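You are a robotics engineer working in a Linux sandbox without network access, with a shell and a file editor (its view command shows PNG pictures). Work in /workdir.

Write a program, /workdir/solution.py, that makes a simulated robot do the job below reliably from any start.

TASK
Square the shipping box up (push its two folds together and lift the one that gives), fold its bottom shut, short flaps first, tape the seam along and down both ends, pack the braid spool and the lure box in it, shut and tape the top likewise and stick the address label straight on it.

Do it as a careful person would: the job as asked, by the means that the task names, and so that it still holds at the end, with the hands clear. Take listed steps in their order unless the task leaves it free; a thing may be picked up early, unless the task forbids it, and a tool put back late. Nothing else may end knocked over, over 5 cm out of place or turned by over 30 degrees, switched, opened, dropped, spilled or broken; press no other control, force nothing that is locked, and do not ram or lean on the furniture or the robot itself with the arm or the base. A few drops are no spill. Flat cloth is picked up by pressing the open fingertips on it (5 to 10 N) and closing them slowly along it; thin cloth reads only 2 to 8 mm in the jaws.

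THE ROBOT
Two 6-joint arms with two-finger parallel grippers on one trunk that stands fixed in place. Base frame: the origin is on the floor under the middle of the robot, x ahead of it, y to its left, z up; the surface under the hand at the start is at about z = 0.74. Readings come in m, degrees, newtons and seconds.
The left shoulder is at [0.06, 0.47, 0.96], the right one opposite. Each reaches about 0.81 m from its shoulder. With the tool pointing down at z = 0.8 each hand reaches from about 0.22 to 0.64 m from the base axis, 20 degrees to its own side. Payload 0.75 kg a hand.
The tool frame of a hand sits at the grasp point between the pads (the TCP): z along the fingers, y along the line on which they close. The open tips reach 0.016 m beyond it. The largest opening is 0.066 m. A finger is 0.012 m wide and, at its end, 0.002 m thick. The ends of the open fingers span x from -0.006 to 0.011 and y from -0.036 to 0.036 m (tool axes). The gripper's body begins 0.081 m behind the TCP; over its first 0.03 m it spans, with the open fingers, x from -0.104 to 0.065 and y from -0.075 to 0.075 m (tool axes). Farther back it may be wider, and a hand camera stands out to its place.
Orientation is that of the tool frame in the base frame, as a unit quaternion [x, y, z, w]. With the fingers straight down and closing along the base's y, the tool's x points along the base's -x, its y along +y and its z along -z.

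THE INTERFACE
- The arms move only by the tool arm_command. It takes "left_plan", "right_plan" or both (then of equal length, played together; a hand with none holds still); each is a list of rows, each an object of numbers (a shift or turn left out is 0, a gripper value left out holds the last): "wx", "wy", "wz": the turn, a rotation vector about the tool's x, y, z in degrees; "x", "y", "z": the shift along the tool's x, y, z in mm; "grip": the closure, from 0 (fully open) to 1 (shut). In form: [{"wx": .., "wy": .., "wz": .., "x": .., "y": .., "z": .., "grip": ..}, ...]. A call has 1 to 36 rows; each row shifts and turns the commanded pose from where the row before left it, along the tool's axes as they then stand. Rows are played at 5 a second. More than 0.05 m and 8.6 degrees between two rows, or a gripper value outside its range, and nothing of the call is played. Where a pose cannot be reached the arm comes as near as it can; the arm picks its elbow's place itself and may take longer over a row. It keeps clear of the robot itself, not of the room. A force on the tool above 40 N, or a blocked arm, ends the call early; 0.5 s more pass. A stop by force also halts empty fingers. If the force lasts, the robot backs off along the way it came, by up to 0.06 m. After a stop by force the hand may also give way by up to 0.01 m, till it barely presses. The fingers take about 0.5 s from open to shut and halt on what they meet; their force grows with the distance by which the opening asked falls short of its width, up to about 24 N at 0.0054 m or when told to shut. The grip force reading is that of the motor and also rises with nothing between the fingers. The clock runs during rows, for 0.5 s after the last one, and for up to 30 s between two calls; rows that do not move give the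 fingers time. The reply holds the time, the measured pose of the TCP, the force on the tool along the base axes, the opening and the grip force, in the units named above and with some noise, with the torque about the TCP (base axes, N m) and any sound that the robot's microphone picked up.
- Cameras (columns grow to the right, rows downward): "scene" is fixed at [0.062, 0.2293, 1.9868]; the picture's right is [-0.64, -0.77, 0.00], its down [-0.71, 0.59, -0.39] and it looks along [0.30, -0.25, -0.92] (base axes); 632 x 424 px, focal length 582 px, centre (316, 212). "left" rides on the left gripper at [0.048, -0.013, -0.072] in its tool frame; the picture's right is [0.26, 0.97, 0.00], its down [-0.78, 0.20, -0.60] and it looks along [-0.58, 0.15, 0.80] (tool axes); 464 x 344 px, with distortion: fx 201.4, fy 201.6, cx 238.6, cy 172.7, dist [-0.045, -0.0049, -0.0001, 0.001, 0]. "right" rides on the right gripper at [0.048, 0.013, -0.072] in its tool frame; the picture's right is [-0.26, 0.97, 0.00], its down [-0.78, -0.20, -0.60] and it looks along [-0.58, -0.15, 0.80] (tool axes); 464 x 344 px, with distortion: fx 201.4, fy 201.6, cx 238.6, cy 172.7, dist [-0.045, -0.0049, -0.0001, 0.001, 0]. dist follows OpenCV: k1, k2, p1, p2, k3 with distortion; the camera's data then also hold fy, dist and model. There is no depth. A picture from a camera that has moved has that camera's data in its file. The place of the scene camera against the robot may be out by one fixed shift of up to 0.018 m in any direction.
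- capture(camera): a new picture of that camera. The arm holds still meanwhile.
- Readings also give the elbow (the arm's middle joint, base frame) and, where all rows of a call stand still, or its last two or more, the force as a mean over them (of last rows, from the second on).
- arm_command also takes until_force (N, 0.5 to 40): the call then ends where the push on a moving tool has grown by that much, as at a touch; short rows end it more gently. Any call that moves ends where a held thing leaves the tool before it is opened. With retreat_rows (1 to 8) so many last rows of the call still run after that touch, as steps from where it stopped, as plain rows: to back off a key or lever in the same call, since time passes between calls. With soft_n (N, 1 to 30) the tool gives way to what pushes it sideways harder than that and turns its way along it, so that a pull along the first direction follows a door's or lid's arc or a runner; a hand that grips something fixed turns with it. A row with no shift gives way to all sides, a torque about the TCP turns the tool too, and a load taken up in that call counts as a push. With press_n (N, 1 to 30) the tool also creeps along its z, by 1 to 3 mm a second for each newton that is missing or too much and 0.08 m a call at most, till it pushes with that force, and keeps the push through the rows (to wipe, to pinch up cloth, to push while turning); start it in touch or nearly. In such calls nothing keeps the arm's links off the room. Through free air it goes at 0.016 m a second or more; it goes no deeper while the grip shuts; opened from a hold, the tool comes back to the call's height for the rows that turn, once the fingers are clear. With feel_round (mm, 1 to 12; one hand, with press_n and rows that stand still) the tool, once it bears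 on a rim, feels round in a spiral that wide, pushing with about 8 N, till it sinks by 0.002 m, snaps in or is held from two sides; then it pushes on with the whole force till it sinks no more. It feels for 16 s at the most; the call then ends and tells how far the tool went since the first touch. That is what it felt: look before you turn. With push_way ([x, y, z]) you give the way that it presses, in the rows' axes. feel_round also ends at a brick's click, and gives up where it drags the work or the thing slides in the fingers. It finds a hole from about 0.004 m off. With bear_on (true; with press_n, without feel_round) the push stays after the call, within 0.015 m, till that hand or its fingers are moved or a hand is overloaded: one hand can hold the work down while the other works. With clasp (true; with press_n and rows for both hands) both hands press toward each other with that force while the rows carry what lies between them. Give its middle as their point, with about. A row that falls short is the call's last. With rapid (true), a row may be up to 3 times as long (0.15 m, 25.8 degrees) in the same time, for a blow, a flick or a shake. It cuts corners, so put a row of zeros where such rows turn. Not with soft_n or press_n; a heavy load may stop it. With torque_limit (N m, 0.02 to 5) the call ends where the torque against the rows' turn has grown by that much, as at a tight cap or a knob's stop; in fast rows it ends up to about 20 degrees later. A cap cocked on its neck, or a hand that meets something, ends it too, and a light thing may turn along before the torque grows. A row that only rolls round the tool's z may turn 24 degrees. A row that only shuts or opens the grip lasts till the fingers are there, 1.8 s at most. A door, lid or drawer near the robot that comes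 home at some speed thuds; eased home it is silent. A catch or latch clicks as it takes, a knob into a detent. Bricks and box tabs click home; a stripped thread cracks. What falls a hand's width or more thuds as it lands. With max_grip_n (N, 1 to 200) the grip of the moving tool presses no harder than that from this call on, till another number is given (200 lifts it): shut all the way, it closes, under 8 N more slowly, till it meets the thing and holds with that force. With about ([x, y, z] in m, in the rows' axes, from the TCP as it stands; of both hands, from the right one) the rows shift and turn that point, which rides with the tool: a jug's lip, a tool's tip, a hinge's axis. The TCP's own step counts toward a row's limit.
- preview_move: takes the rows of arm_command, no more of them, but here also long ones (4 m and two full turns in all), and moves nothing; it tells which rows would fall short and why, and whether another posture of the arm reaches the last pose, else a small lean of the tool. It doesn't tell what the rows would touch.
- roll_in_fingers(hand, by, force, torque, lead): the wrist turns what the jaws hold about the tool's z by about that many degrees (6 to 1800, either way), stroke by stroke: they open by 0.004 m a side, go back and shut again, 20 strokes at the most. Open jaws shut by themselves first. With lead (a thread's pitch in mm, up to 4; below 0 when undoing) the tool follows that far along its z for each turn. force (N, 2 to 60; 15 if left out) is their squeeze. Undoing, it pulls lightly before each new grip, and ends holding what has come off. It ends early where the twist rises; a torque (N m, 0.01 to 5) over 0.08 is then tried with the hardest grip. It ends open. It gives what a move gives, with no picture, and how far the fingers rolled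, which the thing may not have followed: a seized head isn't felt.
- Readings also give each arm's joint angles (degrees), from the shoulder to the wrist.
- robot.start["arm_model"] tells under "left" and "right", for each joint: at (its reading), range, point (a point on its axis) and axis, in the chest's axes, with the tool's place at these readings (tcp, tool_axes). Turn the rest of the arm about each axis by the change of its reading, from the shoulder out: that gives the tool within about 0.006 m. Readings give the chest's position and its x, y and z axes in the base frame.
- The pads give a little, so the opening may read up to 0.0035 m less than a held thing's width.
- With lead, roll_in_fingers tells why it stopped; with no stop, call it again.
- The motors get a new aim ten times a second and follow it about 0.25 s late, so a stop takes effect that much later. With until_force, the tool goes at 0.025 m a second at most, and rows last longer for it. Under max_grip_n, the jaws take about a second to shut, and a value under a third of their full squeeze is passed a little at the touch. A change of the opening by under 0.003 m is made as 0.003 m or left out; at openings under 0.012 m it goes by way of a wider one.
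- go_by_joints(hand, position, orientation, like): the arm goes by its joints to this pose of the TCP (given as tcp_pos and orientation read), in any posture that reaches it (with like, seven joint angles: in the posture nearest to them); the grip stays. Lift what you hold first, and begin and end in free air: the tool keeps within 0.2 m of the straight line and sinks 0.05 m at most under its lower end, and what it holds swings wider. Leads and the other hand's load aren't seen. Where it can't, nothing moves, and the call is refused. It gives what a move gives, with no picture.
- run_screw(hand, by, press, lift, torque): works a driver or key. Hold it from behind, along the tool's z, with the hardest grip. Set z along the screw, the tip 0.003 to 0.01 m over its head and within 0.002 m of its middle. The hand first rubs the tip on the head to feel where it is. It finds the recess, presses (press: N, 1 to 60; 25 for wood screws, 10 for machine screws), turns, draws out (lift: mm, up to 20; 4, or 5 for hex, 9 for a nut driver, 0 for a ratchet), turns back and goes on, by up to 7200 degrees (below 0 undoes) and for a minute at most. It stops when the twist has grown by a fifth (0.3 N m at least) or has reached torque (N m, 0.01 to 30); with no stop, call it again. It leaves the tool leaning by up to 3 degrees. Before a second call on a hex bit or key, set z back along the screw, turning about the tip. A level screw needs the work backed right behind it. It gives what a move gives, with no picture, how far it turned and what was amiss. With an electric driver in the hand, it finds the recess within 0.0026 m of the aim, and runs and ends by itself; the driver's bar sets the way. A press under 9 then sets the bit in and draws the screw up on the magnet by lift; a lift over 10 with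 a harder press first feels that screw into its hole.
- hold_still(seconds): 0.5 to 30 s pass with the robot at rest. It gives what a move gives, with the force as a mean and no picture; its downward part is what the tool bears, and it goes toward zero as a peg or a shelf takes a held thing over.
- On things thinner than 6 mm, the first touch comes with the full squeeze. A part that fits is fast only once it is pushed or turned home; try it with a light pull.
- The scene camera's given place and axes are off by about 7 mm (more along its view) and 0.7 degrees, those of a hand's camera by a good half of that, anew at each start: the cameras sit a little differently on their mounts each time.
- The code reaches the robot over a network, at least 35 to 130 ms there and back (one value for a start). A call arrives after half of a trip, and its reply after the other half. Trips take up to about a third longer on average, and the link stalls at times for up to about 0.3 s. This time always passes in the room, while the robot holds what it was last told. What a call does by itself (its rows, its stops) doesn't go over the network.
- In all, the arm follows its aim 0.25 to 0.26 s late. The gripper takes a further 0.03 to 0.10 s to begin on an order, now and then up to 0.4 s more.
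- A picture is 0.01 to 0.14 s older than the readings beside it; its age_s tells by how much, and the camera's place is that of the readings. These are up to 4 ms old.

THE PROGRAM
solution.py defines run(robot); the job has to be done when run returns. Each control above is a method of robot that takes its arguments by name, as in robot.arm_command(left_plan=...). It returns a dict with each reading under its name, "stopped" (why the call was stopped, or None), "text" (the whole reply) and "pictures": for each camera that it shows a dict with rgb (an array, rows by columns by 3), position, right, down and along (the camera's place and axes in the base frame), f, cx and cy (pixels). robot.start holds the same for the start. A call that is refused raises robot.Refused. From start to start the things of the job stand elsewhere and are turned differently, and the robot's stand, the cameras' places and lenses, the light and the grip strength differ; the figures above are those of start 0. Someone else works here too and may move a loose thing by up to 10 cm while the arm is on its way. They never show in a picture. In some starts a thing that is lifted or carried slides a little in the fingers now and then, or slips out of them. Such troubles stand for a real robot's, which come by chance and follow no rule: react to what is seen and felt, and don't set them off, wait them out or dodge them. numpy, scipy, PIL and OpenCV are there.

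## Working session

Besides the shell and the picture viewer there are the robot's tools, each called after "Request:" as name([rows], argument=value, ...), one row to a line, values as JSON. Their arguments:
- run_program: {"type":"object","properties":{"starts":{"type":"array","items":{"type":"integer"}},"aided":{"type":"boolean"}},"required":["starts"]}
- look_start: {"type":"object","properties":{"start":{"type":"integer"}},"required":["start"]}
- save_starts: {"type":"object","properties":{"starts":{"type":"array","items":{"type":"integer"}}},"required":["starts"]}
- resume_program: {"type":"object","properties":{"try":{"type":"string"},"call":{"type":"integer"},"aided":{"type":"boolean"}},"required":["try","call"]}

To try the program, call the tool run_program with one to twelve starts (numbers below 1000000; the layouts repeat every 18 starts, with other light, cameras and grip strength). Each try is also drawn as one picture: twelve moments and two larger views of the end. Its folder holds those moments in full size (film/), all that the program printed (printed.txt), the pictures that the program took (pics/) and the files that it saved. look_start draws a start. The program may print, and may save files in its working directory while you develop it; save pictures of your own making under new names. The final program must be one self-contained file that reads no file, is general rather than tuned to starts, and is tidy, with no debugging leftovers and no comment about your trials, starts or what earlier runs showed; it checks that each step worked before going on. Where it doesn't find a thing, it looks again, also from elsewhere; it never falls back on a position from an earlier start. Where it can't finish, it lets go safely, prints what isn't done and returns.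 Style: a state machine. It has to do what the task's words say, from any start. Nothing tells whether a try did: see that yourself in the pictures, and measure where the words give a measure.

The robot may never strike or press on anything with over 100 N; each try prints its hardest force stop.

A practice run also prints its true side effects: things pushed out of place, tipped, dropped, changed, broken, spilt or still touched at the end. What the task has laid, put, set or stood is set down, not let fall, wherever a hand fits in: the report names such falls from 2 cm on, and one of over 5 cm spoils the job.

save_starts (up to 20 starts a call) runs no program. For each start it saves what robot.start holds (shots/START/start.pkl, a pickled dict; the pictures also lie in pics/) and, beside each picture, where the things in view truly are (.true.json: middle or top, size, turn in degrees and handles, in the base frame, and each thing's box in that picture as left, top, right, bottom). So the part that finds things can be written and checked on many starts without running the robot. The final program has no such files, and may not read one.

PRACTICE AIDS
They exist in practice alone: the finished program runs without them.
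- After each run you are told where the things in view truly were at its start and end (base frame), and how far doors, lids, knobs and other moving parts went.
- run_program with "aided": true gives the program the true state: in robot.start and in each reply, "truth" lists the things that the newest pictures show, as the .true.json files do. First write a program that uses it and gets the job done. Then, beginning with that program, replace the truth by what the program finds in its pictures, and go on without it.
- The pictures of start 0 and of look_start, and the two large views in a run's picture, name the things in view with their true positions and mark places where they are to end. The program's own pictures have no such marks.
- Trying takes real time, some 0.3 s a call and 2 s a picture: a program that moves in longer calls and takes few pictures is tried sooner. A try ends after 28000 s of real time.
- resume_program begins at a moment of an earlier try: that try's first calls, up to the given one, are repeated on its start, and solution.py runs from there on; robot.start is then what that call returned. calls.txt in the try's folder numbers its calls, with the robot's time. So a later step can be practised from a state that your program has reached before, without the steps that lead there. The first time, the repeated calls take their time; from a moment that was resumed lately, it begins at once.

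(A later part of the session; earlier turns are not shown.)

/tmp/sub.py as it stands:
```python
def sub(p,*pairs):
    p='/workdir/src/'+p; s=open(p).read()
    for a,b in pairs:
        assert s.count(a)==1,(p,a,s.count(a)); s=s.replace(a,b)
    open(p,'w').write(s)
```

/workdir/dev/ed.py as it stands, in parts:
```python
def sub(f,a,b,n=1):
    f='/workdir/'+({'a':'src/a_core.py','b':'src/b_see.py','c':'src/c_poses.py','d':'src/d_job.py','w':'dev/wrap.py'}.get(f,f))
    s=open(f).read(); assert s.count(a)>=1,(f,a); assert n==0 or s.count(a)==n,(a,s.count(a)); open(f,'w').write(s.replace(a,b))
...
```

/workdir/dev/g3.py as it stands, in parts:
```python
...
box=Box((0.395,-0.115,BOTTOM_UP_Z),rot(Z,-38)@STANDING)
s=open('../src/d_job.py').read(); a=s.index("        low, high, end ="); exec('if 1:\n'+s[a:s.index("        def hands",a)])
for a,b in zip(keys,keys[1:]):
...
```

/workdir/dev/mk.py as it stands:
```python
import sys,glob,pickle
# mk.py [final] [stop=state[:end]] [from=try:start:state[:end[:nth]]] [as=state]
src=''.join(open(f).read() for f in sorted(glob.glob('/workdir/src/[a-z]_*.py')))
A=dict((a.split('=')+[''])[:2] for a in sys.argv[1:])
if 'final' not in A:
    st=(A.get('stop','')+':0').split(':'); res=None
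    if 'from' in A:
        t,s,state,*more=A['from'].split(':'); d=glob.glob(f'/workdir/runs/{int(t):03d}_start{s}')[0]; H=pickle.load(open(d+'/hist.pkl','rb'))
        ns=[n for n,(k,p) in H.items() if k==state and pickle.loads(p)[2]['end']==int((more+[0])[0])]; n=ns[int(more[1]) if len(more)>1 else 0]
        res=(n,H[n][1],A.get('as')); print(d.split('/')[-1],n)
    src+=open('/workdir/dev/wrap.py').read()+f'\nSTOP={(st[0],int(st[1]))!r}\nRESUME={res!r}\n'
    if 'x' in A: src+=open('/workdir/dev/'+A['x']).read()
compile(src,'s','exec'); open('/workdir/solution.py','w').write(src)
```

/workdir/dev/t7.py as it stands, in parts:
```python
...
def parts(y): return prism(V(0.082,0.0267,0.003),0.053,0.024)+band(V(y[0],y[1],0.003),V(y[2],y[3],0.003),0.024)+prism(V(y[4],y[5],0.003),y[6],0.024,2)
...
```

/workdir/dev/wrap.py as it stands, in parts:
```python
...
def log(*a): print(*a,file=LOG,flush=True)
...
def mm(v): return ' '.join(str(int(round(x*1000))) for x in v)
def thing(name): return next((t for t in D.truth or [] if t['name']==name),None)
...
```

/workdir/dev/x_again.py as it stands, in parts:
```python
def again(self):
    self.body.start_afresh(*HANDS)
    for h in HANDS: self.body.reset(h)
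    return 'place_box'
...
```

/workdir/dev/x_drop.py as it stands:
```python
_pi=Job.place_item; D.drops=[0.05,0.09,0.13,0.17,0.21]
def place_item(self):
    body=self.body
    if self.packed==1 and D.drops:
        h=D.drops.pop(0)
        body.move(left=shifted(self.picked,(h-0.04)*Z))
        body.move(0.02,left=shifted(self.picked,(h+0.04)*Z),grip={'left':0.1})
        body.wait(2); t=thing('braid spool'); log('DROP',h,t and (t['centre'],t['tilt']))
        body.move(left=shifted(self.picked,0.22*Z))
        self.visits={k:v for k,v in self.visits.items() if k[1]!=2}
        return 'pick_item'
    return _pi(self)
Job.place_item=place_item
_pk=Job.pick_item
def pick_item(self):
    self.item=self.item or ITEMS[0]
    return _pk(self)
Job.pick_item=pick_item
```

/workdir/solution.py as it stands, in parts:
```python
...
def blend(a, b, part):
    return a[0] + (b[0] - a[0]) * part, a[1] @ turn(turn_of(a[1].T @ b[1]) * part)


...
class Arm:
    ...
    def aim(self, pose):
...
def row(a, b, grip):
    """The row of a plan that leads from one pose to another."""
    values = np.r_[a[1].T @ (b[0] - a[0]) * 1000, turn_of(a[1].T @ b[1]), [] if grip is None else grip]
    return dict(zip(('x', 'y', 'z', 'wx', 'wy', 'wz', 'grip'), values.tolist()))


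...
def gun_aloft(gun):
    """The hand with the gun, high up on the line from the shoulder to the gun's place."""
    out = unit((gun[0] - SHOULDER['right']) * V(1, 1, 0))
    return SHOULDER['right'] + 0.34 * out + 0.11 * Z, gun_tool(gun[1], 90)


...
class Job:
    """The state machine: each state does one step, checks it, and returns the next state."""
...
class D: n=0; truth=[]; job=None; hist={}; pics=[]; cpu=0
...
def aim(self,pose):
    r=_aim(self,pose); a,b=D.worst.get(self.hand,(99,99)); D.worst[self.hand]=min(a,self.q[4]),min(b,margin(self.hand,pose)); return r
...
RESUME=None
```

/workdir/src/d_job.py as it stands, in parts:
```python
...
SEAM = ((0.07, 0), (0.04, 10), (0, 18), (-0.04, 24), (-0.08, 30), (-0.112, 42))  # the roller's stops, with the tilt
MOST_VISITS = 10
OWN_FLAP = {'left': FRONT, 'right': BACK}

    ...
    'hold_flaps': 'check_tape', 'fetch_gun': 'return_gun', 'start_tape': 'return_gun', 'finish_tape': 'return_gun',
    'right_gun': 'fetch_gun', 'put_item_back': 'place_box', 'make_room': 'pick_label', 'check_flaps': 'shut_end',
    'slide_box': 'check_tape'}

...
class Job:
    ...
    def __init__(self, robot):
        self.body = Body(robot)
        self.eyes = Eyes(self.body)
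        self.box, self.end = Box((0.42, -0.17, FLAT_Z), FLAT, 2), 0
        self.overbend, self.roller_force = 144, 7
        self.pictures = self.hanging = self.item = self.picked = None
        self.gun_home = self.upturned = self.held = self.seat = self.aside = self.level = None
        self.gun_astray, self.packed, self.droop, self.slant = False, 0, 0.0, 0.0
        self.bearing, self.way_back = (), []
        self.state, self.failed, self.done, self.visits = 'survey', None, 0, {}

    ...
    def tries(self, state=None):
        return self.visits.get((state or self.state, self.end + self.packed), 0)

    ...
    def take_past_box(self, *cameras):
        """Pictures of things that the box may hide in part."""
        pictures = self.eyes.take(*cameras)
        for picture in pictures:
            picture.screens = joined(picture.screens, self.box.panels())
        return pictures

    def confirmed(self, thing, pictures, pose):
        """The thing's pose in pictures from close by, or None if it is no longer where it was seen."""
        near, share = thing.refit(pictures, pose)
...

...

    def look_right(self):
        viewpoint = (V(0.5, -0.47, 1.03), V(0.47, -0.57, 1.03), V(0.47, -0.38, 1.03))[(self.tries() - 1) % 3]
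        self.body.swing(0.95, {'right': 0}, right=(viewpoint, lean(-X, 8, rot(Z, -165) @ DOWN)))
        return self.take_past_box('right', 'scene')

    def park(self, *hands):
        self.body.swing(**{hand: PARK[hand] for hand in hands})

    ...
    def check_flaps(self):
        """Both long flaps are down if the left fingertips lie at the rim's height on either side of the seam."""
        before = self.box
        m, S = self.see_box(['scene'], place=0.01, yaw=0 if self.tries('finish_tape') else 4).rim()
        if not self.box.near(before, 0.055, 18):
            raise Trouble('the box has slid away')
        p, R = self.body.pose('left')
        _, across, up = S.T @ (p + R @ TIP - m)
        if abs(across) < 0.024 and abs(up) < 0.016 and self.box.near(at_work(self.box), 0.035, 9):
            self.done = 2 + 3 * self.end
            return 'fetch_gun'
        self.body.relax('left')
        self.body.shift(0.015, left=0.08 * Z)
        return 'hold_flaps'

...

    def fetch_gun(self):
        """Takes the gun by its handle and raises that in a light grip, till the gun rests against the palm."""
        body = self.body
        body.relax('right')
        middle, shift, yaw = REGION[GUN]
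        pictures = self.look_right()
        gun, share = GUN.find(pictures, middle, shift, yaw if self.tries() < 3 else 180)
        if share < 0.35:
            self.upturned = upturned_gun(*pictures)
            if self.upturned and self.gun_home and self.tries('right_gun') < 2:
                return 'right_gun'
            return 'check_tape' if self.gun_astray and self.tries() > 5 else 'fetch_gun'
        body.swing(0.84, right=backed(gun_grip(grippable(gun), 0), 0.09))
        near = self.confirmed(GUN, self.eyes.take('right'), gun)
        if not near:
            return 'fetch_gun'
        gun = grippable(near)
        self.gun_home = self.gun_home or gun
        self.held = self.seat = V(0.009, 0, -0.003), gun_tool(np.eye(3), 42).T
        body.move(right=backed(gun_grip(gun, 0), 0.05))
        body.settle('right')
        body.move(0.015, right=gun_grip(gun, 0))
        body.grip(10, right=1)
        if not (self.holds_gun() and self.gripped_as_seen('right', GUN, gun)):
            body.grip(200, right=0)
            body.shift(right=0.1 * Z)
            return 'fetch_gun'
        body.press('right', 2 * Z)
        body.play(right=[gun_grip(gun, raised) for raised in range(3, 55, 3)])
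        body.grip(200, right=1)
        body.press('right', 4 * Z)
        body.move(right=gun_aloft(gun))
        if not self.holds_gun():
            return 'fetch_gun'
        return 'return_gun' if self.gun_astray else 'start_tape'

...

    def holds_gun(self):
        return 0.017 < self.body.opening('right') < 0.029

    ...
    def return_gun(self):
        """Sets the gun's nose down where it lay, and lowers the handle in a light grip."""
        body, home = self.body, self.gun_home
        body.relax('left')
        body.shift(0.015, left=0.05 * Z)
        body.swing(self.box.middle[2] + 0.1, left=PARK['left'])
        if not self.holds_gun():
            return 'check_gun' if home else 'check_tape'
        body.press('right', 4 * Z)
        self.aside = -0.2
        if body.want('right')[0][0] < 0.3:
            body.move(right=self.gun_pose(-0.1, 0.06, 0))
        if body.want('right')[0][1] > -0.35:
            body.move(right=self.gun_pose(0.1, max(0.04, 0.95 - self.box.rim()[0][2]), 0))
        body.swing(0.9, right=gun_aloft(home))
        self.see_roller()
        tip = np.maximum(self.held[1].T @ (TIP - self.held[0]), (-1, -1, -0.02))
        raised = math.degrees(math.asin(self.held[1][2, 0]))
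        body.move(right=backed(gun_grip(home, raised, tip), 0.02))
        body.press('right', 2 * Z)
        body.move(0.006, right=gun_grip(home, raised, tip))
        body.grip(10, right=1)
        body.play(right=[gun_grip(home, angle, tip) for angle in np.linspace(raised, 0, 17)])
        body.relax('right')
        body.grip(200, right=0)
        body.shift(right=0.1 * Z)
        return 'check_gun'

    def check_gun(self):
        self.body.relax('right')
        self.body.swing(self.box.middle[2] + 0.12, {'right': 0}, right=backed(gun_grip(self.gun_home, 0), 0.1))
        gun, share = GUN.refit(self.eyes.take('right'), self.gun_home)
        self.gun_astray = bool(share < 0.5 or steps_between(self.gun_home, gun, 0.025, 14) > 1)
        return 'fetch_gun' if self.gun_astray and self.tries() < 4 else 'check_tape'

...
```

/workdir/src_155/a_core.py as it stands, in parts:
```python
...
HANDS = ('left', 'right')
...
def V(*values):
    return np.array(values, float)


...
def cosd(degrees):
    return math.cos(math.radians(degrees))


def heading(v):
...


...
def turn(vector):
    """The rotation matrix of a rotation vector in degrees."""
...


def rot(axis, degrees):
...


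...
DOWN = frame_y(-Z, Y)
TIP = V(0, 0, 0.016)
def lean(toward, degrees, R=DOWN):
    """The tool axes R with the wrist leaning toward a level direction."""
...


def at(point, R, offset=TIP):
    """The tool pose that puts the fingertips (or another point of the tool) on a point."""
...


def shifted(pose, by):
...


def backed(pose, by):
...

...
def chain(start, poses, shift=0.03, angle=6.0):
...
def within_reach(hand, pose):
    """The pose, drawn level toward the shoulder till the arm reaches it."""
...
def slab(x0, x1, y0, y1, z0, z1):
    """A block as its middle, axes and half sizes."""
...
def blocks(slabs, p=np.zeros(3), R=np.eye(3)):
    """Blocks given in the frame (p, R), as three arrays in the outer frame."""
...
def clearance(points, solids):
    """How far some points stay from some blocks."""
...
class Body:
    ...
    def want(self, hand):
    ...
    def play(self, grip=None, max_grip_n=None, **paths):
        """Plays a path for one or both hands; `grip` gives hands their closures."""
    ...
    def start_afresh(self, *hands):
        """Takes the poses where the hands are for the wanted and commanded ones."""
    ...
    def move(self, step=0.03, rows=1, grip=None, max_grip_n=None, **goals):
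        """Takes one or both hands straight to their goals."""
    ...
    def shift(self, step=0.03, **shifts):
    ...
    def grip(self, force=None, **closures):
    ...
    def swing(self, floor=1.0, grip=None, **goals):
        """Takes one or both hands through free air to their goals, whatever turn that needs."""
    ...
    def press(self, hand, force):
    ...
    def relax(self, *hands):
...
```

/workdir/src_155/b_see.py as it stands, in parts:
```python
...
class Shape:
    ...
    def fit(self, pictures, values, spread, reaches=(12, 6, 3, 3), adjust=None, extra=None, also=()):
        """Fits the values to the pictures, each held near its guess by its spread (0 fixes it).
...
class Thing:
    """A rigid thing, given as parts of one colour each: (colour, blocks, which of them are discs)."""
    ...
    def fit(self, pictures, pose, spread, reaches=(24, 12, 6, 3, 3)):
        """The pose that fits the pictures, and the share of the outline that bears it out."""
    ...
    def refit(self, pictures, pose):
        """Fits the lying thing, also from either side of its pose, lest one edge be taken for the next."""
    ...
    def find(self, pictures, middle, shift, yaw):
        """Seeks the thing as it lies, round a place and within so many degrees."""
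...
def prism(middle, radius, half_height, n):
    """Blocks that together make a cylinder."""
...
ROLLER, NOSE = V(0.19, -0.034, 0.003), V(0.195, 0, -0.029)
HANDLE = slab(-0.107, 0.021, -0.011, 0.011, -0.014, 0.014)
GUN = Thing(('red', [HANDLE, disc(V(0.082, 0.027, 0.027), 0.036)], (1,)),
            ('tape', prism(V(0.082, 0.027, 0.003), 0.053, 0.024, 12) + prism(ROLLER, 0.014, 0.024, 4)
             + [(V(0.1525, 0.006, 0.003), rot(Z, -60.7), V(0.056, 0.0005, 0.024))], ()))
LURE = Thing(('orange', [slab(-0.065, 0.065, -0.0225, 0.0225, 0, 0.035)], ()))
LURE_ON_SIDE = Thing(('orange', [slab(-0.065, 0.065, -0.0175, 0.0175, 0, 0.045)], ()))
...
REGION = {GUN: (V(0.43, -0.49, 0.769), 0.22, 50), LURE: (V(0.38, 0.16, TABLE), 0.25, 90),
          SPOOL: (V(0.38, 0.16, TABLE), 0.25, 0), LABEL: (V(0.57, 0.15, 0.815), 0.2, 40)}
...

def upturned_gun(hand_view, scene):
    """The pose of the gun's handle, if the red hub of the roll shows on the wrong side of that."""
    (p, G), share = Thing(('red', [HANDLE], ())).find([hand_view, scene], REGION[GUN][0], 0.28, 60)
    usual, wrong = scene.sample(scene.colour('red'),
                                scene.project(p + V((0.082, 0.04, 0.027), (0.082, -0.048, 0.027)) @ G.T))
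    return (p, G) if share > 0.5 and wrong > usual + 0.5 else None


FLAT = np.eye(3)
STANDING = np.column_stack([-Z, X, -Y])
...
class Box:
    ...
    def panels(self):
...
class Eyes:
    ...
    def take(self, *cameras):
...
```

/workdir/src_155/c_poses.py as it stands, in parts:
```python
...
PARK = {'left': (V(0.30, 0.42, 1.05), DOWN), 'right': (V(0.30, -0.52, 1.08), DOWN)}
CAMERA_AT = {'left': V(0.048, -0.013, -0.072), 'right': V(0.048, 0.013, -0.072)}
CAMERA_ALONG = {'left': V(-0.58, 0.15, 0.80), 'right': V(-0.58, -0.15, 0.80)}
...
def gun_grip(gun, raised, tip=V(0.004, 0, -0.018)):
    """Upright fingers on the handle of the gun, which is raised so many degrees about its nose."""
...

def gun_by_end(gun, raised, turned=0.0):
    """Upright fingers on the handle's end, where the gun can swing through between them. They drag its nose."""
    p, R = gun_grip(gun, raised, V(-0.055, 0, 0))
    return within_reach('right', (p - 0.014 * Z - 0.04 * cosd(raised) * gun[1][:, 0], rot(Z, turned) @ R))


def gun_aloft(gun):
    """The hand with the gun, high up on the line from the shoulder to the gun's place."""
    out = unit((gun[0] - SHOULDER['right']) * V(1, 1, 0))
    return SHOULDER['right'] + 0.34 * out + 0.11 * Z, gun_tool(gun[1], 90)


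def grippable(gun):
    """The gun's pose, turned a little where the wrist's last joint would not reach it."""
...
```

```bash
cd /workdir && python3 - <<'E'
exec(open('/tmp/sub.py').read())
s=open('src/b_see.py').read()
a=s.index('def upturned_gun'); b=s.index('FLAT = np.eye(3)')
sub('b_see.py',(s[a:b],'''def lost_gun(pictures, *postures):
    """Finds the gun by its handle, at any turn. Gives its posture, its pose and the share that bears them out."""
    (p, G), _ = Thing(('red', [HANDLE], ())).find(pictures, REGION[GUN][0], 0.28, 90)
    ends = (p, G), (p + 2 * G @ HANDLE[0], G @ rot(Z, 180))
    return max(((posture, *posture.refit(pictures, end)) for posture in postures for end in ends),
               key=lambda fit: fit[2])


'''),
("""LURE = Thing(('orange', [slab(-0.065, 0.065, -0.0225""","""GUN_UPTURNED = Thing(('red', [slab(-0.107, 0.005, -0.011, 0.011, -0.022, 0.006),
                              slab(0.058, 0.106, -0.06, -0.042, 0.021, 0.022)], ()),
                     ('tape', prism(V(0.082, -0.027, -0.003), 0.053, 0.024, 12), ()))
GUN_ON_ROLL = Thing(*[(colour, list(zip(*blocks(slabs, 0.021 * Z, rot(Y, -20) @ rot(X, -90)))), ())
                      for colour, slabs in (('red', [HANDLE]), GUN.parts[1][:2])])
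LURE = Thing(('orange', [slab(-0.065, 0.065, -0.0225"""))
s=open('src/c_poses.py').read()
a=s.index('def gun_by_end'); b=s.index('def gun_aloft')
sub('c_poses.py',(s[a:b],'''def gun_by_end(gun, raised, drag, turned=0.0, leaning=0.0):
    """Fingers on the handle's end, where the gun can swing through between them.
    By the time that it stands upright they have dragged its nose so far ahead, and lean back so far."""
    p, R = gun_grip(gun, raised, V(-0.055, 0, 0))
    ahead, part = gun[1][:, 0], 1 - cosd(raised)
    return within_reach('right', at(p + R @ TIP - 0.014 * Z + drag * part * ahead,
                                    lean(-ahead, leaning * part, rot(Z, turned) @ R)))


'''),
("""CAMERA_AT = {""","""GUN_VIEWS = [(V(x, y, 1.03), lean(-X, 8, rot(Z, -165) @ DOWN)) for x, y in ((0.5, -0.47), (0.47, -0.57), (0.47, -0.38))]
CAMERA_AT = {"""))
s=open('src/d_job.py').read()
def part(a,b): return s[s.index(a):s.index(b)]
sub('d_job.py',
(part('    def look_right','    def park('),'''    def look_right(self, *views):
        """Pictures of the table's right part, from the given places or from another one at each try."""
        pictures = []
        for view in views or [GUN_VIEWS[(self.tries() - 1) % 3]]:
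            self.body.swing(0.95, {'right': 0}, right=view)
            pictures += self.take_past_box('right', 'scene')
        return pictures

'''),
(part('    def fetch_gun','        gun = grippable(near)'),'''    def seek_gun(self):
        """Finds the gun. One that has fallen is sought from all sides and in each posture that it can have;
        if it lies well and is needed once more, it is not put back till then."""
        self.body.relax('right')
        posture, share = GUN, 0
        if not self.gun_astray:
            self.gun, share = GUN.find(self.look_right(), *REGION[GUN])
        if share < 0.35:
            postures = GUN_POSTURES if self.gun_astray else [GUN]
            posture, self.gun, share = lost_gun(self.look_right(*GUN_VIEWS, PARK['right']), *postures)
        needed = self.errand == 'start_tape' or not (self.end and self.tries('finish_tape'))
        if share < 0.3 or (posture is not GUN and self.tries(GUN_POSTURES[posture]) > 2):
            return 'seek_gun' if self.tries() < 6 else 'leave' if needed else 'check_tape'
        p, G = self.gun
        lies_well = posture is GUN and max((p + along * G[:, 0])[1] for along in (-0.107, 0.2)) < -0.38
        return 'check_tape' if lies_well and needed and self.errand == 'return_gun' else GUN_POSTURES[posture]

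    def fetch_gun(self):
        """Takes the gun by its handle and raises that in a light grip, till the gun rests against the palm."""
        body = self.body
        body.swing(0.84, right=backed(gun_grip(grippable(self.gun), 0), 0.09))
        near = self.confirmed(GUN, self.eyes.take('right'), self.gun)
        if not near:
            return 'seek_gun'
'''),
("""            body.shift(right=0.1 * Z)
            return 'fetch_gun'
        body.press('right', 2 * Z)""","""            body.shift(right=0.1 * Z)
            return 'seek_gun'
        body.press('right', 2 * Z)"""),
(part("""        if not self.holds_gun():
            return 'fetch_gun'""",'    def holds_gun'),'''        return self.errand if self.holds_gun() else 'return_gun'

    def topple_gun(self):
        """Pushes a gun that stands on its roll over onto its plate."""
        body, (p, G) = self.body, self.gun
        beside, past = (at(p + G @ V(0.08, y, 0.053), DOWN) for y in (0.055, -0.04))
        body.swing(0.95, {'right': 1}, right=backed(beside, 0.1))
        body.move(0.015, right=beside)
        body.move(0.005, right=past)
        body.shift(right=0.1 * Z)
        return 'seek_gun'

    def right_gun(self):
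        """Stands a gun that has fallen on its wrong side up on its nose, turns it round and lays it down again."""
        body, (p, G) = self.body, self.gun
        goal = grippable((V(0.35, *self.gun_home[0][1:]), self.gun_home[1]))
        drag = next((drag for drag in np.arange(0.04, -0.2, -0.02)
                     if clearance(p + G @ V(NOSE[0] + drag, 0, 0.06), self.box.panels()) > 0.09), -0.2)
        up = [gun_by_end(self.gun, raised, drag, 180) for raised in range(0, 91, 3)]
        down = [gun_by_end(goal, raised, 0.04, leaning=25) for raised in range(90, -1, -3)]
        body.swing(0.9, {'right': 0.3}, right=backed(up[0], 0.1))
        body.move(0.015, right=up[0])
        body.grip(10, right=1)
        if self.holds_gun():
            self.bearing = ('right',)
            body.press('right', 2 * Z)
            body.play(right=up + [shifted(up[-1], 0.025 * Z)])
            body.swing(0.9, right=shifted(down[0], 0.025 * Z))
            body.play(right=chain(body.want('right'), down[:7], 0.008))
            body.grip(200, right=1)
            body.play(right=chain(body.want('right'), down[7:], 0.008))
        body.relax('right')
        body.grip(200, right=0.3)
        self.bearing = ()
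        body.shift(right=0.1 * Z)
        return 'seek_gun'

'''),
("""        if body.want('right')[0][0] < 0.3:""","""        if body.want('right')[0][0] < 0.3 and self.errand == 'start_tape':"""),
("""        if body.want('right')[0][1] > -0.35:""","""        if body.want('right')[0][1] > -0.35 and self.errand == 'start_tape':"""),
("""        return 'fetch_gun' if self.gun_astray and self.tries() < 4 else 'check_tape'""",
"""        self.errand = 'return_gun'
        return 'seek_gun' if self.gun_astray and self.tries() < 5 else 'check_tape'"""),
("""            self.done = 2 + 3 * self.end
            return 'fetch_gun'""","""            self.done, self.errand = 2 + 3 * self.end, 'start_tape'
            return 'seek_gun'"""),
("""        self.gun_home = self.upturned = self.held""","""        self.gun = self.gun_home = self.errand = self.held"""),
("""'right_gun': 'fetch_gun', 'put_item_back': 'place_box', 'make_room': 'pick_label', 'check_flaps': 'shut_end',
    'slide_box': 'check_tape'}""","""'seek_gun': 'return_gun', 'right_gun': 'check_gun', 'topple_gun': 'check_gun', 'put_item_back': 'place_box',
    'make_room': 'pick_label', 'check_flaps': 'shut_end', 'slide_box': 'check_tape'}"""),
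("""MOST_VISITS = 10
""","""GUN_POSTURES = {GUN: 'fetch_gun', GUN_UPTURNED: 'right_gun', GUN_ON_ROLL: 'topple_gun'}
MOST_VISITS = 10
"""))
E
cat > dev/x_gun.py <<'E'
_restore=restore
def restore(o,into=None):
    r=_restore(o,into)
    if type(into).__name__=='Job':
        into.errand='return_gun'
        if FRESH: into.body.start_afresh(*HANDS); into.failed='return_gun'
    return r
FRESH=RESUME[2]=='recover'
_lost=lost_gun
def lost_gun(*a):
    r=_lost(*a); t=thing('red tape gun')
    log('   LOST',GUN_POSTURES[r[0]],mm(r[1][0]),round(heading(r[1][1][:,0])),round(r[2],2),t and (t['centre'],t['yaw'],t['tilt'])); return r
E
python3 dev/mk.py from=156:265:check_gun:0 as=recover stop=place_box:1 x=x_gun.py; awk 'length>120' src/*.py
```

```text
156_start265 274
```

```bash
cd /workdir && sed -i "s/else 'leave' if needed else/else 'give_up' if needed else/" src/d_job.py && python3 dev/mk.py from=156:265:check_gun:0 as=recover stop=turn_over:0 x=x_gun.py
```

```text
156_start265 274
```

Request:
resume_program(try="155_start265", call=270, aided=true)

```text
start 265: the program ran to its end; ended at 867 s after 109 calls; force stops 0; side effects: none; picture: runs/157_start265/film.png
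truly, at the start (base frame, m): braid spool middle [0.429, 0.101, 0.76], turned 48.0 degrees; shipping box inside top [0.414, -0.137, 0.828], turned -84.0 degrees; lure box middle [0.316, 0.144, 0.757], turned 75.0 degrees; address label middle [0.55, 0.08, 0.815], turned -87.0 degrees; shipping box left bottom flap middle [0.366, -0.106, 0.749], turned to 0.0 degrees (shut 90.0, open 0.0); shipping box front bottom flap middle [0.365, -0.142, 0.742], turned to 0.0 degrees (shut 90.0, open 0.0); shipping box left wall middle [0.455, -0.097, 0.749], turned to 2.0 degrees (shut 90.0, open 0.0); shipping box back bottom flap middle [0.383, -0.311, 0.752], turned to 0.0 degrees (shut 90.0, open 0.0); label feeder middle [0.576, 0.081, 0.777], turned -87.0 degrees; shipping box back wall middle [0.476, -0.301, 0.752], turned to 178.0 degrees (shut 90.0, open 0.0); shipping box left top flap middle [0.545, -0.088, 0.749], turned to 0.0 degrees (shut 90.0, open 0.0); shipping box front top flap middle [0.552, -0.122, 0.742], turned to 0.0 degrees (shut 90.0, open 0.0); black crank grip middle [0.48, 0.435, 0.766], turned -90.0 degrees; shipping box back top flap middle [0.569, -0.291, 0.752], turned to 0.0 degrees (shut 90.0, open 0.0)
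truly, at the end (base frame, m): braid spool middle [0.429, 0.101, 0.76], turned 48.0 degrees; shipping box inside top [0.389, -0.101, 0.921], turned 148.0 degrees; lure box middle [0.316, 0.144, 0.757], turned 75.0 degrees; address label middle [0.55, 0.08, 0.815], turned -87.0 degrees; black crank grip middle [0.48, 0.435, 0.766], turned -90.0 degrees; flanged drag sleeve middle [0.48, 0.52, 0.759], turned -90.0 degrees; red tape gun middle [0.31, -0.346, 0.767], turned 49.0 degrees; gold cap nut middle [0.55, 0.45, 0.757], turned -90.0 degrees; black drag washer middle [0.55, 0.52, 0.759], turned -90.0 degrees; shipping box back wall middle [0.339, -0.172, 0.876], turned to 91.6 degrees (shut 90.0, open 0.0); shipping box back bottom flap middle [0.362, -0.135, 0.927], turned to 90.2 degrees (shut 90.0, open 0.0); parts board middle [0.555, 0.535, 0.751], turned -90.0 degrees; shipping box left bottom flap middle [0.454, -0.141, 0.923], turned to 90.0 degrees (shut 90.0, open 0.0); crank arm middle [0.623, 0.46, 0.772], turned -180.0 degrees; shipping box left wall middle [0.49, -0.165, 0.876], turned to 88.4 degrees (shut 90.0, open 0.0)
truly, parts that move: shipping box left bottom flap turns from 90 (shut) to 0 (open) degrees: 0 at the start, 0 to 143.6 on the way, 90 at the end; shipping box front bottom flap turns from 90 (shut) to 0 (open) degrees: 0 at the start, -11.9 to 90.3 on the way, 90.3 at the end; shipping box left wall turns from 90 (shut) to 0 (open) degrees: 2 at the start, 2 to 135 on the way, 88.4 at the end; shipping box back bottom flap turns from 90 (shut) to 0 (open) degrees: 0 at the start, -12.8 to 90.3 on the way, 90.2 at the end; shipping box back wall turns from 90 (shut) to 0 (open) degrees: 178 at the start, 45 to 178 on the way, 91.6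 at the end; shipping box left top flap turns from 90 (shut) to 0 (open) degrees: 0 at the start, -1.5 to 0 on the way, -1.3 at the end; shipping box front top flap turns from 90 (shut) to 0 (open) degrees: 0 at the start, -0.5 to 7.8 on the way, 1.3 at the end; shipping box back top flap turns from 90 (shut) to 0 (open) degrees: 0 at the start, -1.2 to 4.5 on the way, 1.2 at the end
Trouble in right_gun: a pose was out of reach
Trouble in right_gun: a pose was out of reach
Trouble in right_gun: a pose was out of reach
Not done: tape the bottom, pack the box, fold the top shut, tape the top, stick the label on, put the tape gun back
```

```bash
cd /workdir; grep -v "  fit \|  thing \| cap " runs/157_start265/log.txt | sed -E 's/ \|\|.*//' | head -36 | cut -c1-330
```

```text
== recover end 0 at call 274 cpu 1
#275 t550 |r 462 -534 1088 e -2 0 9 F -6 1 -5 w0.0 g24
#276 t550 |l 299 421 1047 e 0 0 0 F 6 -2 2 w66.0 g0
#277 t551 |r 461 -535 1090 e -2 -1 11 F -6 1 -4 w0.0 g24
== return_gun end 0 at call 277 cpu 1
#278 t553 |l 300 422 1096 e 1 2 -1 F -4 -0 -3 w66.0 g0
#279 t554 |l 301 423 1050 e 1 3 0 F 5 -1 3 w66.0 g0
== check_gun end 0 at call 279 cpu 1
#280 t557 |r 402 -551 867 e 2 1 0 F 2 1 2 w66.0 g0
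== seek_gun end 0 at call 281 cpu 1
#282 t560 |r 501 -469 1028 e 1 1 -2 F -6 -0 -2 w66.0 g0
#285 t562 |r 471 -568 1029 e 1 2 -1 F 8 -1 2 w66.0 g0
#288 t564 |r 468 -382 1031 e -2 -2 1 F 8 1 1 w66.0 g0 LIMr -4
#291 t572 |r 299 -518 1080 e -1 2 0 F 5 -0 4 w66.0 g0 LIMr 2
   LOST right_gun 262 -366 769 49 0.4 ([0.31, -0.346, 0.767], 49.0, 174)
== right_gun end 0 at call 293 cpu 24
#294 t598 |r 226 -410 871 e 0 -2 0 F 1 0 2 w46.0 g0
#295 t599 |r 227 -407 800 e 1 0 29 F 0 0 3 w46.0 g0
    !! None ["right hand out of reach, approached as far as the arm can: row 5 (row 5: the arm would meet the robot's body; short by 0.004 m and 0.0 degrees)"]
#296 t600 |r 226 -408 798 e -1 -1 -2 F -0 -1 3 w46.0 g0
   TROUBLE in right_gun
== recover end 0 at call 296 cpu 24
#297 t603 |r 226 -405 950 e -1 2 0 F -1 -1 -4 w46.0 g0
#298 t604 |l 301 423 1050 e 1 3 0 F 4 -1 2 w66.0 g0
#299 t604 |r 226 -405 952 e -1 2 1 F 1 -1 -2 w46.0 g0
== check_gun end 0 at call 299 cpu 24
#300 t612 |r 335 -460 1012 e -64 92 145 F -5 1 -3 w66.0 g0
#301 t619 |r 401 -552 866 e 1 -1 -1 F 2 1 2 w66.0 g0
== seek_gun end 0 at call 302 cpu 24
#303 t622 |r 498 -473 1029 e -2 -3 -1 F -8 -1 -3 w66.0 g0
#306 t624 |r 472 -571 1030 e 2 -1 0 F 8 -1 1 w66.0 g0
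#309 t626 |r 470 -379 1030 e 0 1 0 F 6 1 1 w66.0 g0 LIMr -4
#312 t634 |r 300 -519 1082 e 0 1 2 F 5 0 3 w66.0 g0 LIMr 2
   LOST right_gun 262 -365 769 49 0.4 ([0.31, -0.346, 0.767], 49.0, 174)
== right_gun end 0 at call 314 cpu 47
#315 t660 |r 226 -406 871 e 0 1 0 F 1 0 3 w46.0 g0
```

```bash
cd /workdir && python3 - <<'E'
exec(open('/tmp/sub.py').read())
s=open('src/c_poses.py').read()
a=s.index('def gun_by_end'); b=s.index('def gun_aloft')
sub('c_poses.py',(s[a:b],'''def gun_by_end(gun, raised, drag, upturned):
    """Fingers on the handle where its end can swing through between them. By the time that the gun
    stands upright they have dragged its nose so far ahead, and the wrist has leant back."""
    p, R = gun_grip(gun, raised, V(-0.045, 0, 0))
    ahead, part = gun[1][:, 0], 1 - cosd(raised)
    return within_reach('right', at(p + R @ TIP - 0.014 * Z + drag * part * ahead,
                                    lean(-ahead, 25 * (part - upturned), rot(Z, 180 * upturned) @ R)))


'''))
sub('d_job.py',("raised, drag, 180)","raised, drag, upturned=True)"),("0.04, leaning=25)","0.04, upturned=False)"))
E
python3 dev/mk.py from=156:265:check_gun:0 as=recover stop=turn_over:0 x=x_gun.py; sed -i 's/if self.tries() < 6 else/if self.tries() < 2 else/; s/GUN_POSTURES\[posture\]) > 2/GUN_POSTURES[posture]) > 0/' solution.py
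```

```text
156_start265 274
```

Request:
resume_program(try="155_start265", call=270, aided=true)

```text
start 265: the program ran to its end; ended at 586 s after 21 calls; force stops 0; side effects: none; picture: runs/158_start265/film.png
truly, at the start (base frame, m): braid spool middle [0.429, 0.101, 0.76], turned 48.0 degrees; shipping box inside top [0.414, -0.137, 0.828], turned -84.0 degrees; lure box middle [0.316, 0.144, 0.757], turned 75.0 degrees; address label middle [0.55, 0.08, 0.815], turned -87.0 degrees; shipping box left bottom flap middle [0.366, -0.106, 0.749], turned to 0.0 degrees (shut 90.0, open 0.0); shipping box front bottom flap middle [0.365, -0.142, 0.742], turned to 0.0 degrees (shut 90.0, open 0.0); shipping box left wall middle [0.455, -0.097, 0.749], turned to 2.0 degrees (shut 90.0, open 0.0); shipping box back bottom flap middle [0.383, -0.311, 0.752], turned to 0.0 degrees (shut 90.0, open 0.0); label feeder middle [0.576, 0.081, 0.777], turned -87.0 degrees; shipping box back wall middle [0.476, -0.301, 0.752], turned to 178.0 degrees (shut 90.0, open 0.0); shipping box left top flap middle [0.545, -0.088, 0.749], turned to 0.0 degrees (shut 90.0, open 0.0); shipping box front top flap middle [0.552, -0.122, 0.742], turned to 0.0 degrees (shut 90.0, open 0.0); black crank grip middle [0.48, 0.435, 0.766], turned -90.0 degrees; shipping box back top flap middle [0.569, -0.291, 0.752], turned to 0.0 degrees (shut 90.0, open 0.0)
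truly, at the end (base frame, m): shipping box middle [0.435, -0.034, 0.876], turned 146.0 degrees; braid spool middle [0.429, 0.101, 0.76], turned 48.0 degrees; shipping box inside top [0.386, -0.106, 0.921], turned 146.0 degrees; lure box middle [0.316, 0.144, 0.757], turned 75.0 degrees; address label middle [0.55, 0.08, 0.815], turned -87.0 degrees; shipping box left bottom flap middle [0.45, -0.148, 0.923], turned to 90.0 degrees (shut 90.0, open 0.0); shipping box left wall middle [0.485, -0.173, 0.876], turned to 88.4 degrees (shut 90.0, open 0.0); shipping box right bottom flap middle [0.318, -0.062, 0.923], turned to 90.0 degrees (shut 90.0, open 0.0); shipping box right wall middle [0.283, -0.037, 0.876], turned to 88.4 degrees (shut 90.0, open 0.0); shipping box back bottom flap middle [0.358, -0.14, 0.927], turned to 90.2 degrees (shut 90.0, open 0.0); shipping box front bottom flap middle [0.411, -0.07, 0.927], turned to 90.3 degrees (shut 90.0, open 0.0); shipping box back wall middle [0.334, -0.175, 0.876], turned to 91.6 degrees (shut 90.0, open 0.0); shipping box left top flap middle [0.486, -0.173, 0.787], turned to -1.3 degrees (shut 90.0, open 0.0); shipping box right top flap middle [0.284, -0.037, 0.787], turned to 0.7 degrees (shut 90.0, open 0.0); shipping box back top flap middle [0.335, -0.175, 0.783], turned to 1.4 degrees (shut 90.0, open 0.0); shipping box front top flap middle [0.434, -0.035, 0.783], turned to 1.3 degrees (shut 90.0, open 0.0)
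truly, parts that move: shipping box left bottom flap turns from 90 (shut) to 0 (open) degrees: 0 at the start, 0 to 90 on the way, 90 at the end; shipping box front bottom flap turns from 90 (shut) to 0 (open) degrees: 0 at the start, 0 to 90.3 on the way, 90.3 at the end; shipping box left wall turns from 90 (shut) to 0 (open) degrees: 2 at the start, 2 to 88.4 on the way, 88.4 at the end; shipping box back bottom flap turns from 90 (shut) to 0 (open) degrees: 0 at the start, 0 to 90.2 on the way, 90.2 at the end; shipping box back wall turns from 90 (shut) to 0 (open) degrees: 178 at the start, 91.6 to 178 on the way, 91.6 at the end; shipping box left top flap turns from 90 (shut) to 0 (open) degrees: 0 at the start, -1.3 to 0 on the way, -1.3 at the end; shipping box front top flap turns from 90 (shut) to 0 (open) degrees: 0 at the start, 0 to 1.3 on the way, 1.3 at the end; shipping box back top flap turns from 90 (shut) to 0 (open) degrees: 0 at the start, 0 to 1.4 on the way, 1.4 at the end
Not done: pack the box, fold the top shut, tape the top, stick the label on
```

```bash
cd /workdir; grep -v "  fit \|  thing \| cap " runs/158_start265/log.txt | sed -E 's/ \|\|.*//' | tail -n +14 | head -50 | cut -c1-230
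```

```text
#286 t566 |r 397 -554 765 e 2 -1 0 F 1 0 3 w65.8 g0
#287 t568 |r 398 -554 862 e 3 0 -3 F -0 1 -3 w65.8 g0
== check_gun end 0 at call 287 cpu 1
#288 t568 |r 401 -552 866 e 2 -1 -1 F -6 1 -0 w65.8 g0
== check_tape end 0 at call 289 cpu 1
#290 t577 |l 241 35 1041 e -2 1 -1 F -0 6 -2 w66.0 g0 |r 522 -373 1049 e 14 -164 24 F -11 -2 -5 w65.8 g0
#291 t585 |l 241 35 1041 e -2 1 -1 F -2 6 -1 w66.0 g0 |r 512 -220 1045 e 5 -11 20 F -1 -1 -0 w65.8 g0
#292 t586 |l 241 35 1041 e -2 1 -1 F -2 7 -2 w66.0 g0 |r 508 -209 1022 e 0 0 -2 F 13 5 3 w65.8 g0
      seen 382 -108 876 yaw -34 up -1.00 c87 [90 90 90 90 0 0 0 0] ERR -2 -3 0 [ 0.   0.  -0.1] c-1
== turn_over end 0 at call 295 cpu 4
```

```bash
cd /workdir && cat dev/x_gun.py > dev/x_drop.py && cat >> dev/x_drop.py <<'E'
DROPS=[0.75,0.35,0.6,0.9]
_ret=Job.return_gun; D.drop=True
def ret(self):
    body=self.body
    if D.drop and self.holds_gun():
        D.drop=False; body.press('right',4*Z); A=gun_aloft(self.gun_home)
        body.swing(0.9,right=A); k=DROPS.pop(0); log('DROP',k)
        body.move(right=blend(A,backed(gun_grip(self.gun_home,48),0.02),k)); body.grip(200,right=0); body.relax('right'); body.shift(right=0.1*Z)
        if not hasattr(D,'pv'):
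            D.pv=1; body.swing(0.95,right=PARK['right'])
            g=(V(0.262,-0.366,0.769),rot(Z,49)); arm=copy.copy(body.arms['right']); P=[arm.command]
            u=[gun_by_end(g,r,-0.1,True) for r in (0,15,30,60,90)]
            for pose in [backed(u[0],0.1)]+u+[shifted(u[0],-k*X) for k in (0.01,0.02,0.03)]: P.append(arm.aim(pose))
            log('PREVIEW',body.robot.preview_move(right_plan=[row(a,b,None) for a,b in zip(P,P[1:])])['text'][:900])
        return 'check_gun'
    return _ret(self)
Job.return_gun=ret
def again(self):
    if not DROPS or time.process_time()>260: return None
    self.visits={}; D.drop=True; self.errand='return_gun'
    if not self.gun_astray: self.gun=self.gun_home
    return 'fetch_gun'
Job.check_tape=again
E
python3 dev/mk.py from=156:265:check_gun:0 as=recover x=x_drop.py; sed -i 's/if self.tries() < 6 else/if self.tries() < 2 else/; s/GUN_POSTURES\[posture\]) > 2/GUN_POSTURES[posture]) > 1/' solution.py
```

```text
156_start265 274
```

Request:
resume_program(try="155_start265", call=270, aided=true)

```text
start 265: the program ran to its end; ended at 719 s after 58 calls; force stops 0; side effects: none; picture: runs/159_start265/film.png
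truly, at the start (base frame, m): braid spool middle [0.429, 0.101, 0.76], turned 48.0 degrees; shipping box inside top [0.414, -0.137, 0.828], turned -84.0 degrees; lure box middle [0.316, 0.144, 0.757], turned 75.0 degrees; address label middle [0.55, 0.08, 0.815], turned -87.0 degrees; shipping box left bottom flap middle [0.366, -0.106, 0.749], turned to 0.0 degrees (shut 90.0, open 0.0); shipping box front bottom flap middle [0.365, -0.142, 0.742], turned to 0.0 degrees (shut 90.0, open 0.0); shipping box left wall middle [0.455, -0.097, 0.749], turned to 2.0 degrees (shut 90.0, open 0.0); shipping box back bottom flap middle [0.383, -0.311, 0.752], turned to 0.0 degrees (shut 90.0, open 0.0); label feeder middle [0.576, 0.081, 0.777], turned -87.0 degrees; shipping box back wall middle [0.476, -0.301, 0.752], turned to 178.0 degrees (shut 90.0, open 0.0); shipping box left top flap middle [0.545, -0.088, 0.749], turned to 0.0 degrees (shut 90.0, open 0.0); shipping box front top flap middle [0.552, -0.122, 0.742], turned to 0.0 degrees (shut 90.0, open 0.0); black crank grip middle [0.48, 0.435, 0.766], turned -90.0 degrees; shipping box back top flap middle [0.569, -0.291, 0.752], turned to 0.0 degrees (shut 90.0, open 0.0)
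truly, at the end (base frame, m): braid spool middle [0.429, 0.101, 0.76], turned 48.0 degrees; shipping box inside top [0.386, -0.106, 0.921], turned 146.0 degrees; lure box middle [0.316, 0.144, 0.757], turned 75.0 degrees; address label middle [0.55, 0.08, 0.815], turned -87.0 degrees; red tape gun middle [0.35, -0.618, 0.785], turned -10.0 degrees; black crank grip middle [0.48, 0.435, 0.766], turned -90.0 degrees; flanged drag sleeve middle [0.48, 0.52, 0.759], turned -90.0 degrees; gold cap nut middle [0.55, 0.45, 0.757], turned -90.0 degrees; black drag washer middle [0.55, 0.52, 0.759], turned -90.0 degrees; shipping box back wall middle [0.334, -0.175, 0.876], turned to 91.6 degrees (shut 90.0, open 0.0); shipping box back bottom flap middle [0.358, -0.14, 0.927], turned to 90.2 degrees (shut 90.0, open 0.0); parts board middle [0.555, 0.535, 0.751], turned -90.0 degrees; shipping box left bottom flap middle [0.45, -0.148, 0.923], turned to 90.0 degrees (shut 90.0, open 0.0); crank arm middle [0.623, 0.46, 0.772], turned -180.0 degrees; shipping box left wall middle [0.485, -0.173, 0.876], turned to 88.4 degrees (shut 90.0, open 0.0)
truly, parts that move: shipping box left bottom flap turns from 90 (shut) to 0 (open) degrees: 0 at the start, 0 to 90 on the way, 90 at the end; shipping box front bottom flap turns from 90 (shut) to 0 (open) degrees: 0 at the start, 0 to 90.3 on the way, 90.3 at the end; shipping box left wall turns from 90 (shut) to 0 (open) degrees: 2 at the start, 2 to 88.4 on the way, 88.4 at the end; shipping box back bottom flap turns from 90 (shut) to 0 (open) degrees: 0 at the start, 0 to 90.2 on the way, 90.2 at the end; shipping box back wall turns from 90 (shut) to 0 (open) degrees: 178 at the start, 91.6 to 178 on the way, 91.6 at the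 end; shipping box left top flap turns from 90 (shut) to 0 (open) degrees: 0 at the start, -1.3 to 0 on the way, -1.3 at the end; shipping box front top flap turns from 90 (shut) to 0 (open) degrees: 0 at the start, 0 to 0 on the way, 0 at the end; shipping box back top flap turns from 90 (shut) to 0 (open) degrees: 0 at the start, 0 to 1.4 on the way, 1.4 at the end
Not done: tape the bottom, pack the box, fold the top shut, tape the top, stick the label on, put the tape gun back
```

```bash
cd /workdir; grep "==\|DROP\|LOST\|TROUBLE\|PREVIEW\|!!\|^row\|Error" runs/159_start265/log.txt | cut -c1-400 | head -60
```

```text
== recover end 0 at call 274 cpu 0
== return_gun end 0 at call 277 cpu 0
DROP 0.75
PREVIEW right hand would fall short: row 8, 9 (row 8: the arm would meet the robot's body; short by 0.008 m and 1.0 degrees; no clear posture reaches the last pose from here; it does with the tool turned by [17.0, 22.0, -12.0] degrees about the base axes)
== check_gun end 0 at call 282 cpu 1
== seek_gun end 0 at call 284 cpu 1
   LOST topple_gun 299 -488 769 7 0.37 ([0.358, -0.479, 0.786], 8.0, 90)
== topple_gun end 0 at call 296 cpu 27
== seek_gun end 0 at call 300 cpu 27
   LOST topple_gun 300 -538 769 -10 0.35 ([0.358, -0.544, 0.786], -8.0, 90)
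== topple_gun end 0 at call 312 cpu 52
== seek_gun end 0 at call 316 cpu 52
   LOST topple_gun 320 -621 769 -18 0.31 ([0.35, -0.618, 0.785], -10.0, 90)
== give_up end 0 at call 328 cpu 75
== recover end 0 at call 328 cpu 75
== leave end 0 at call 330 cpu 75
```

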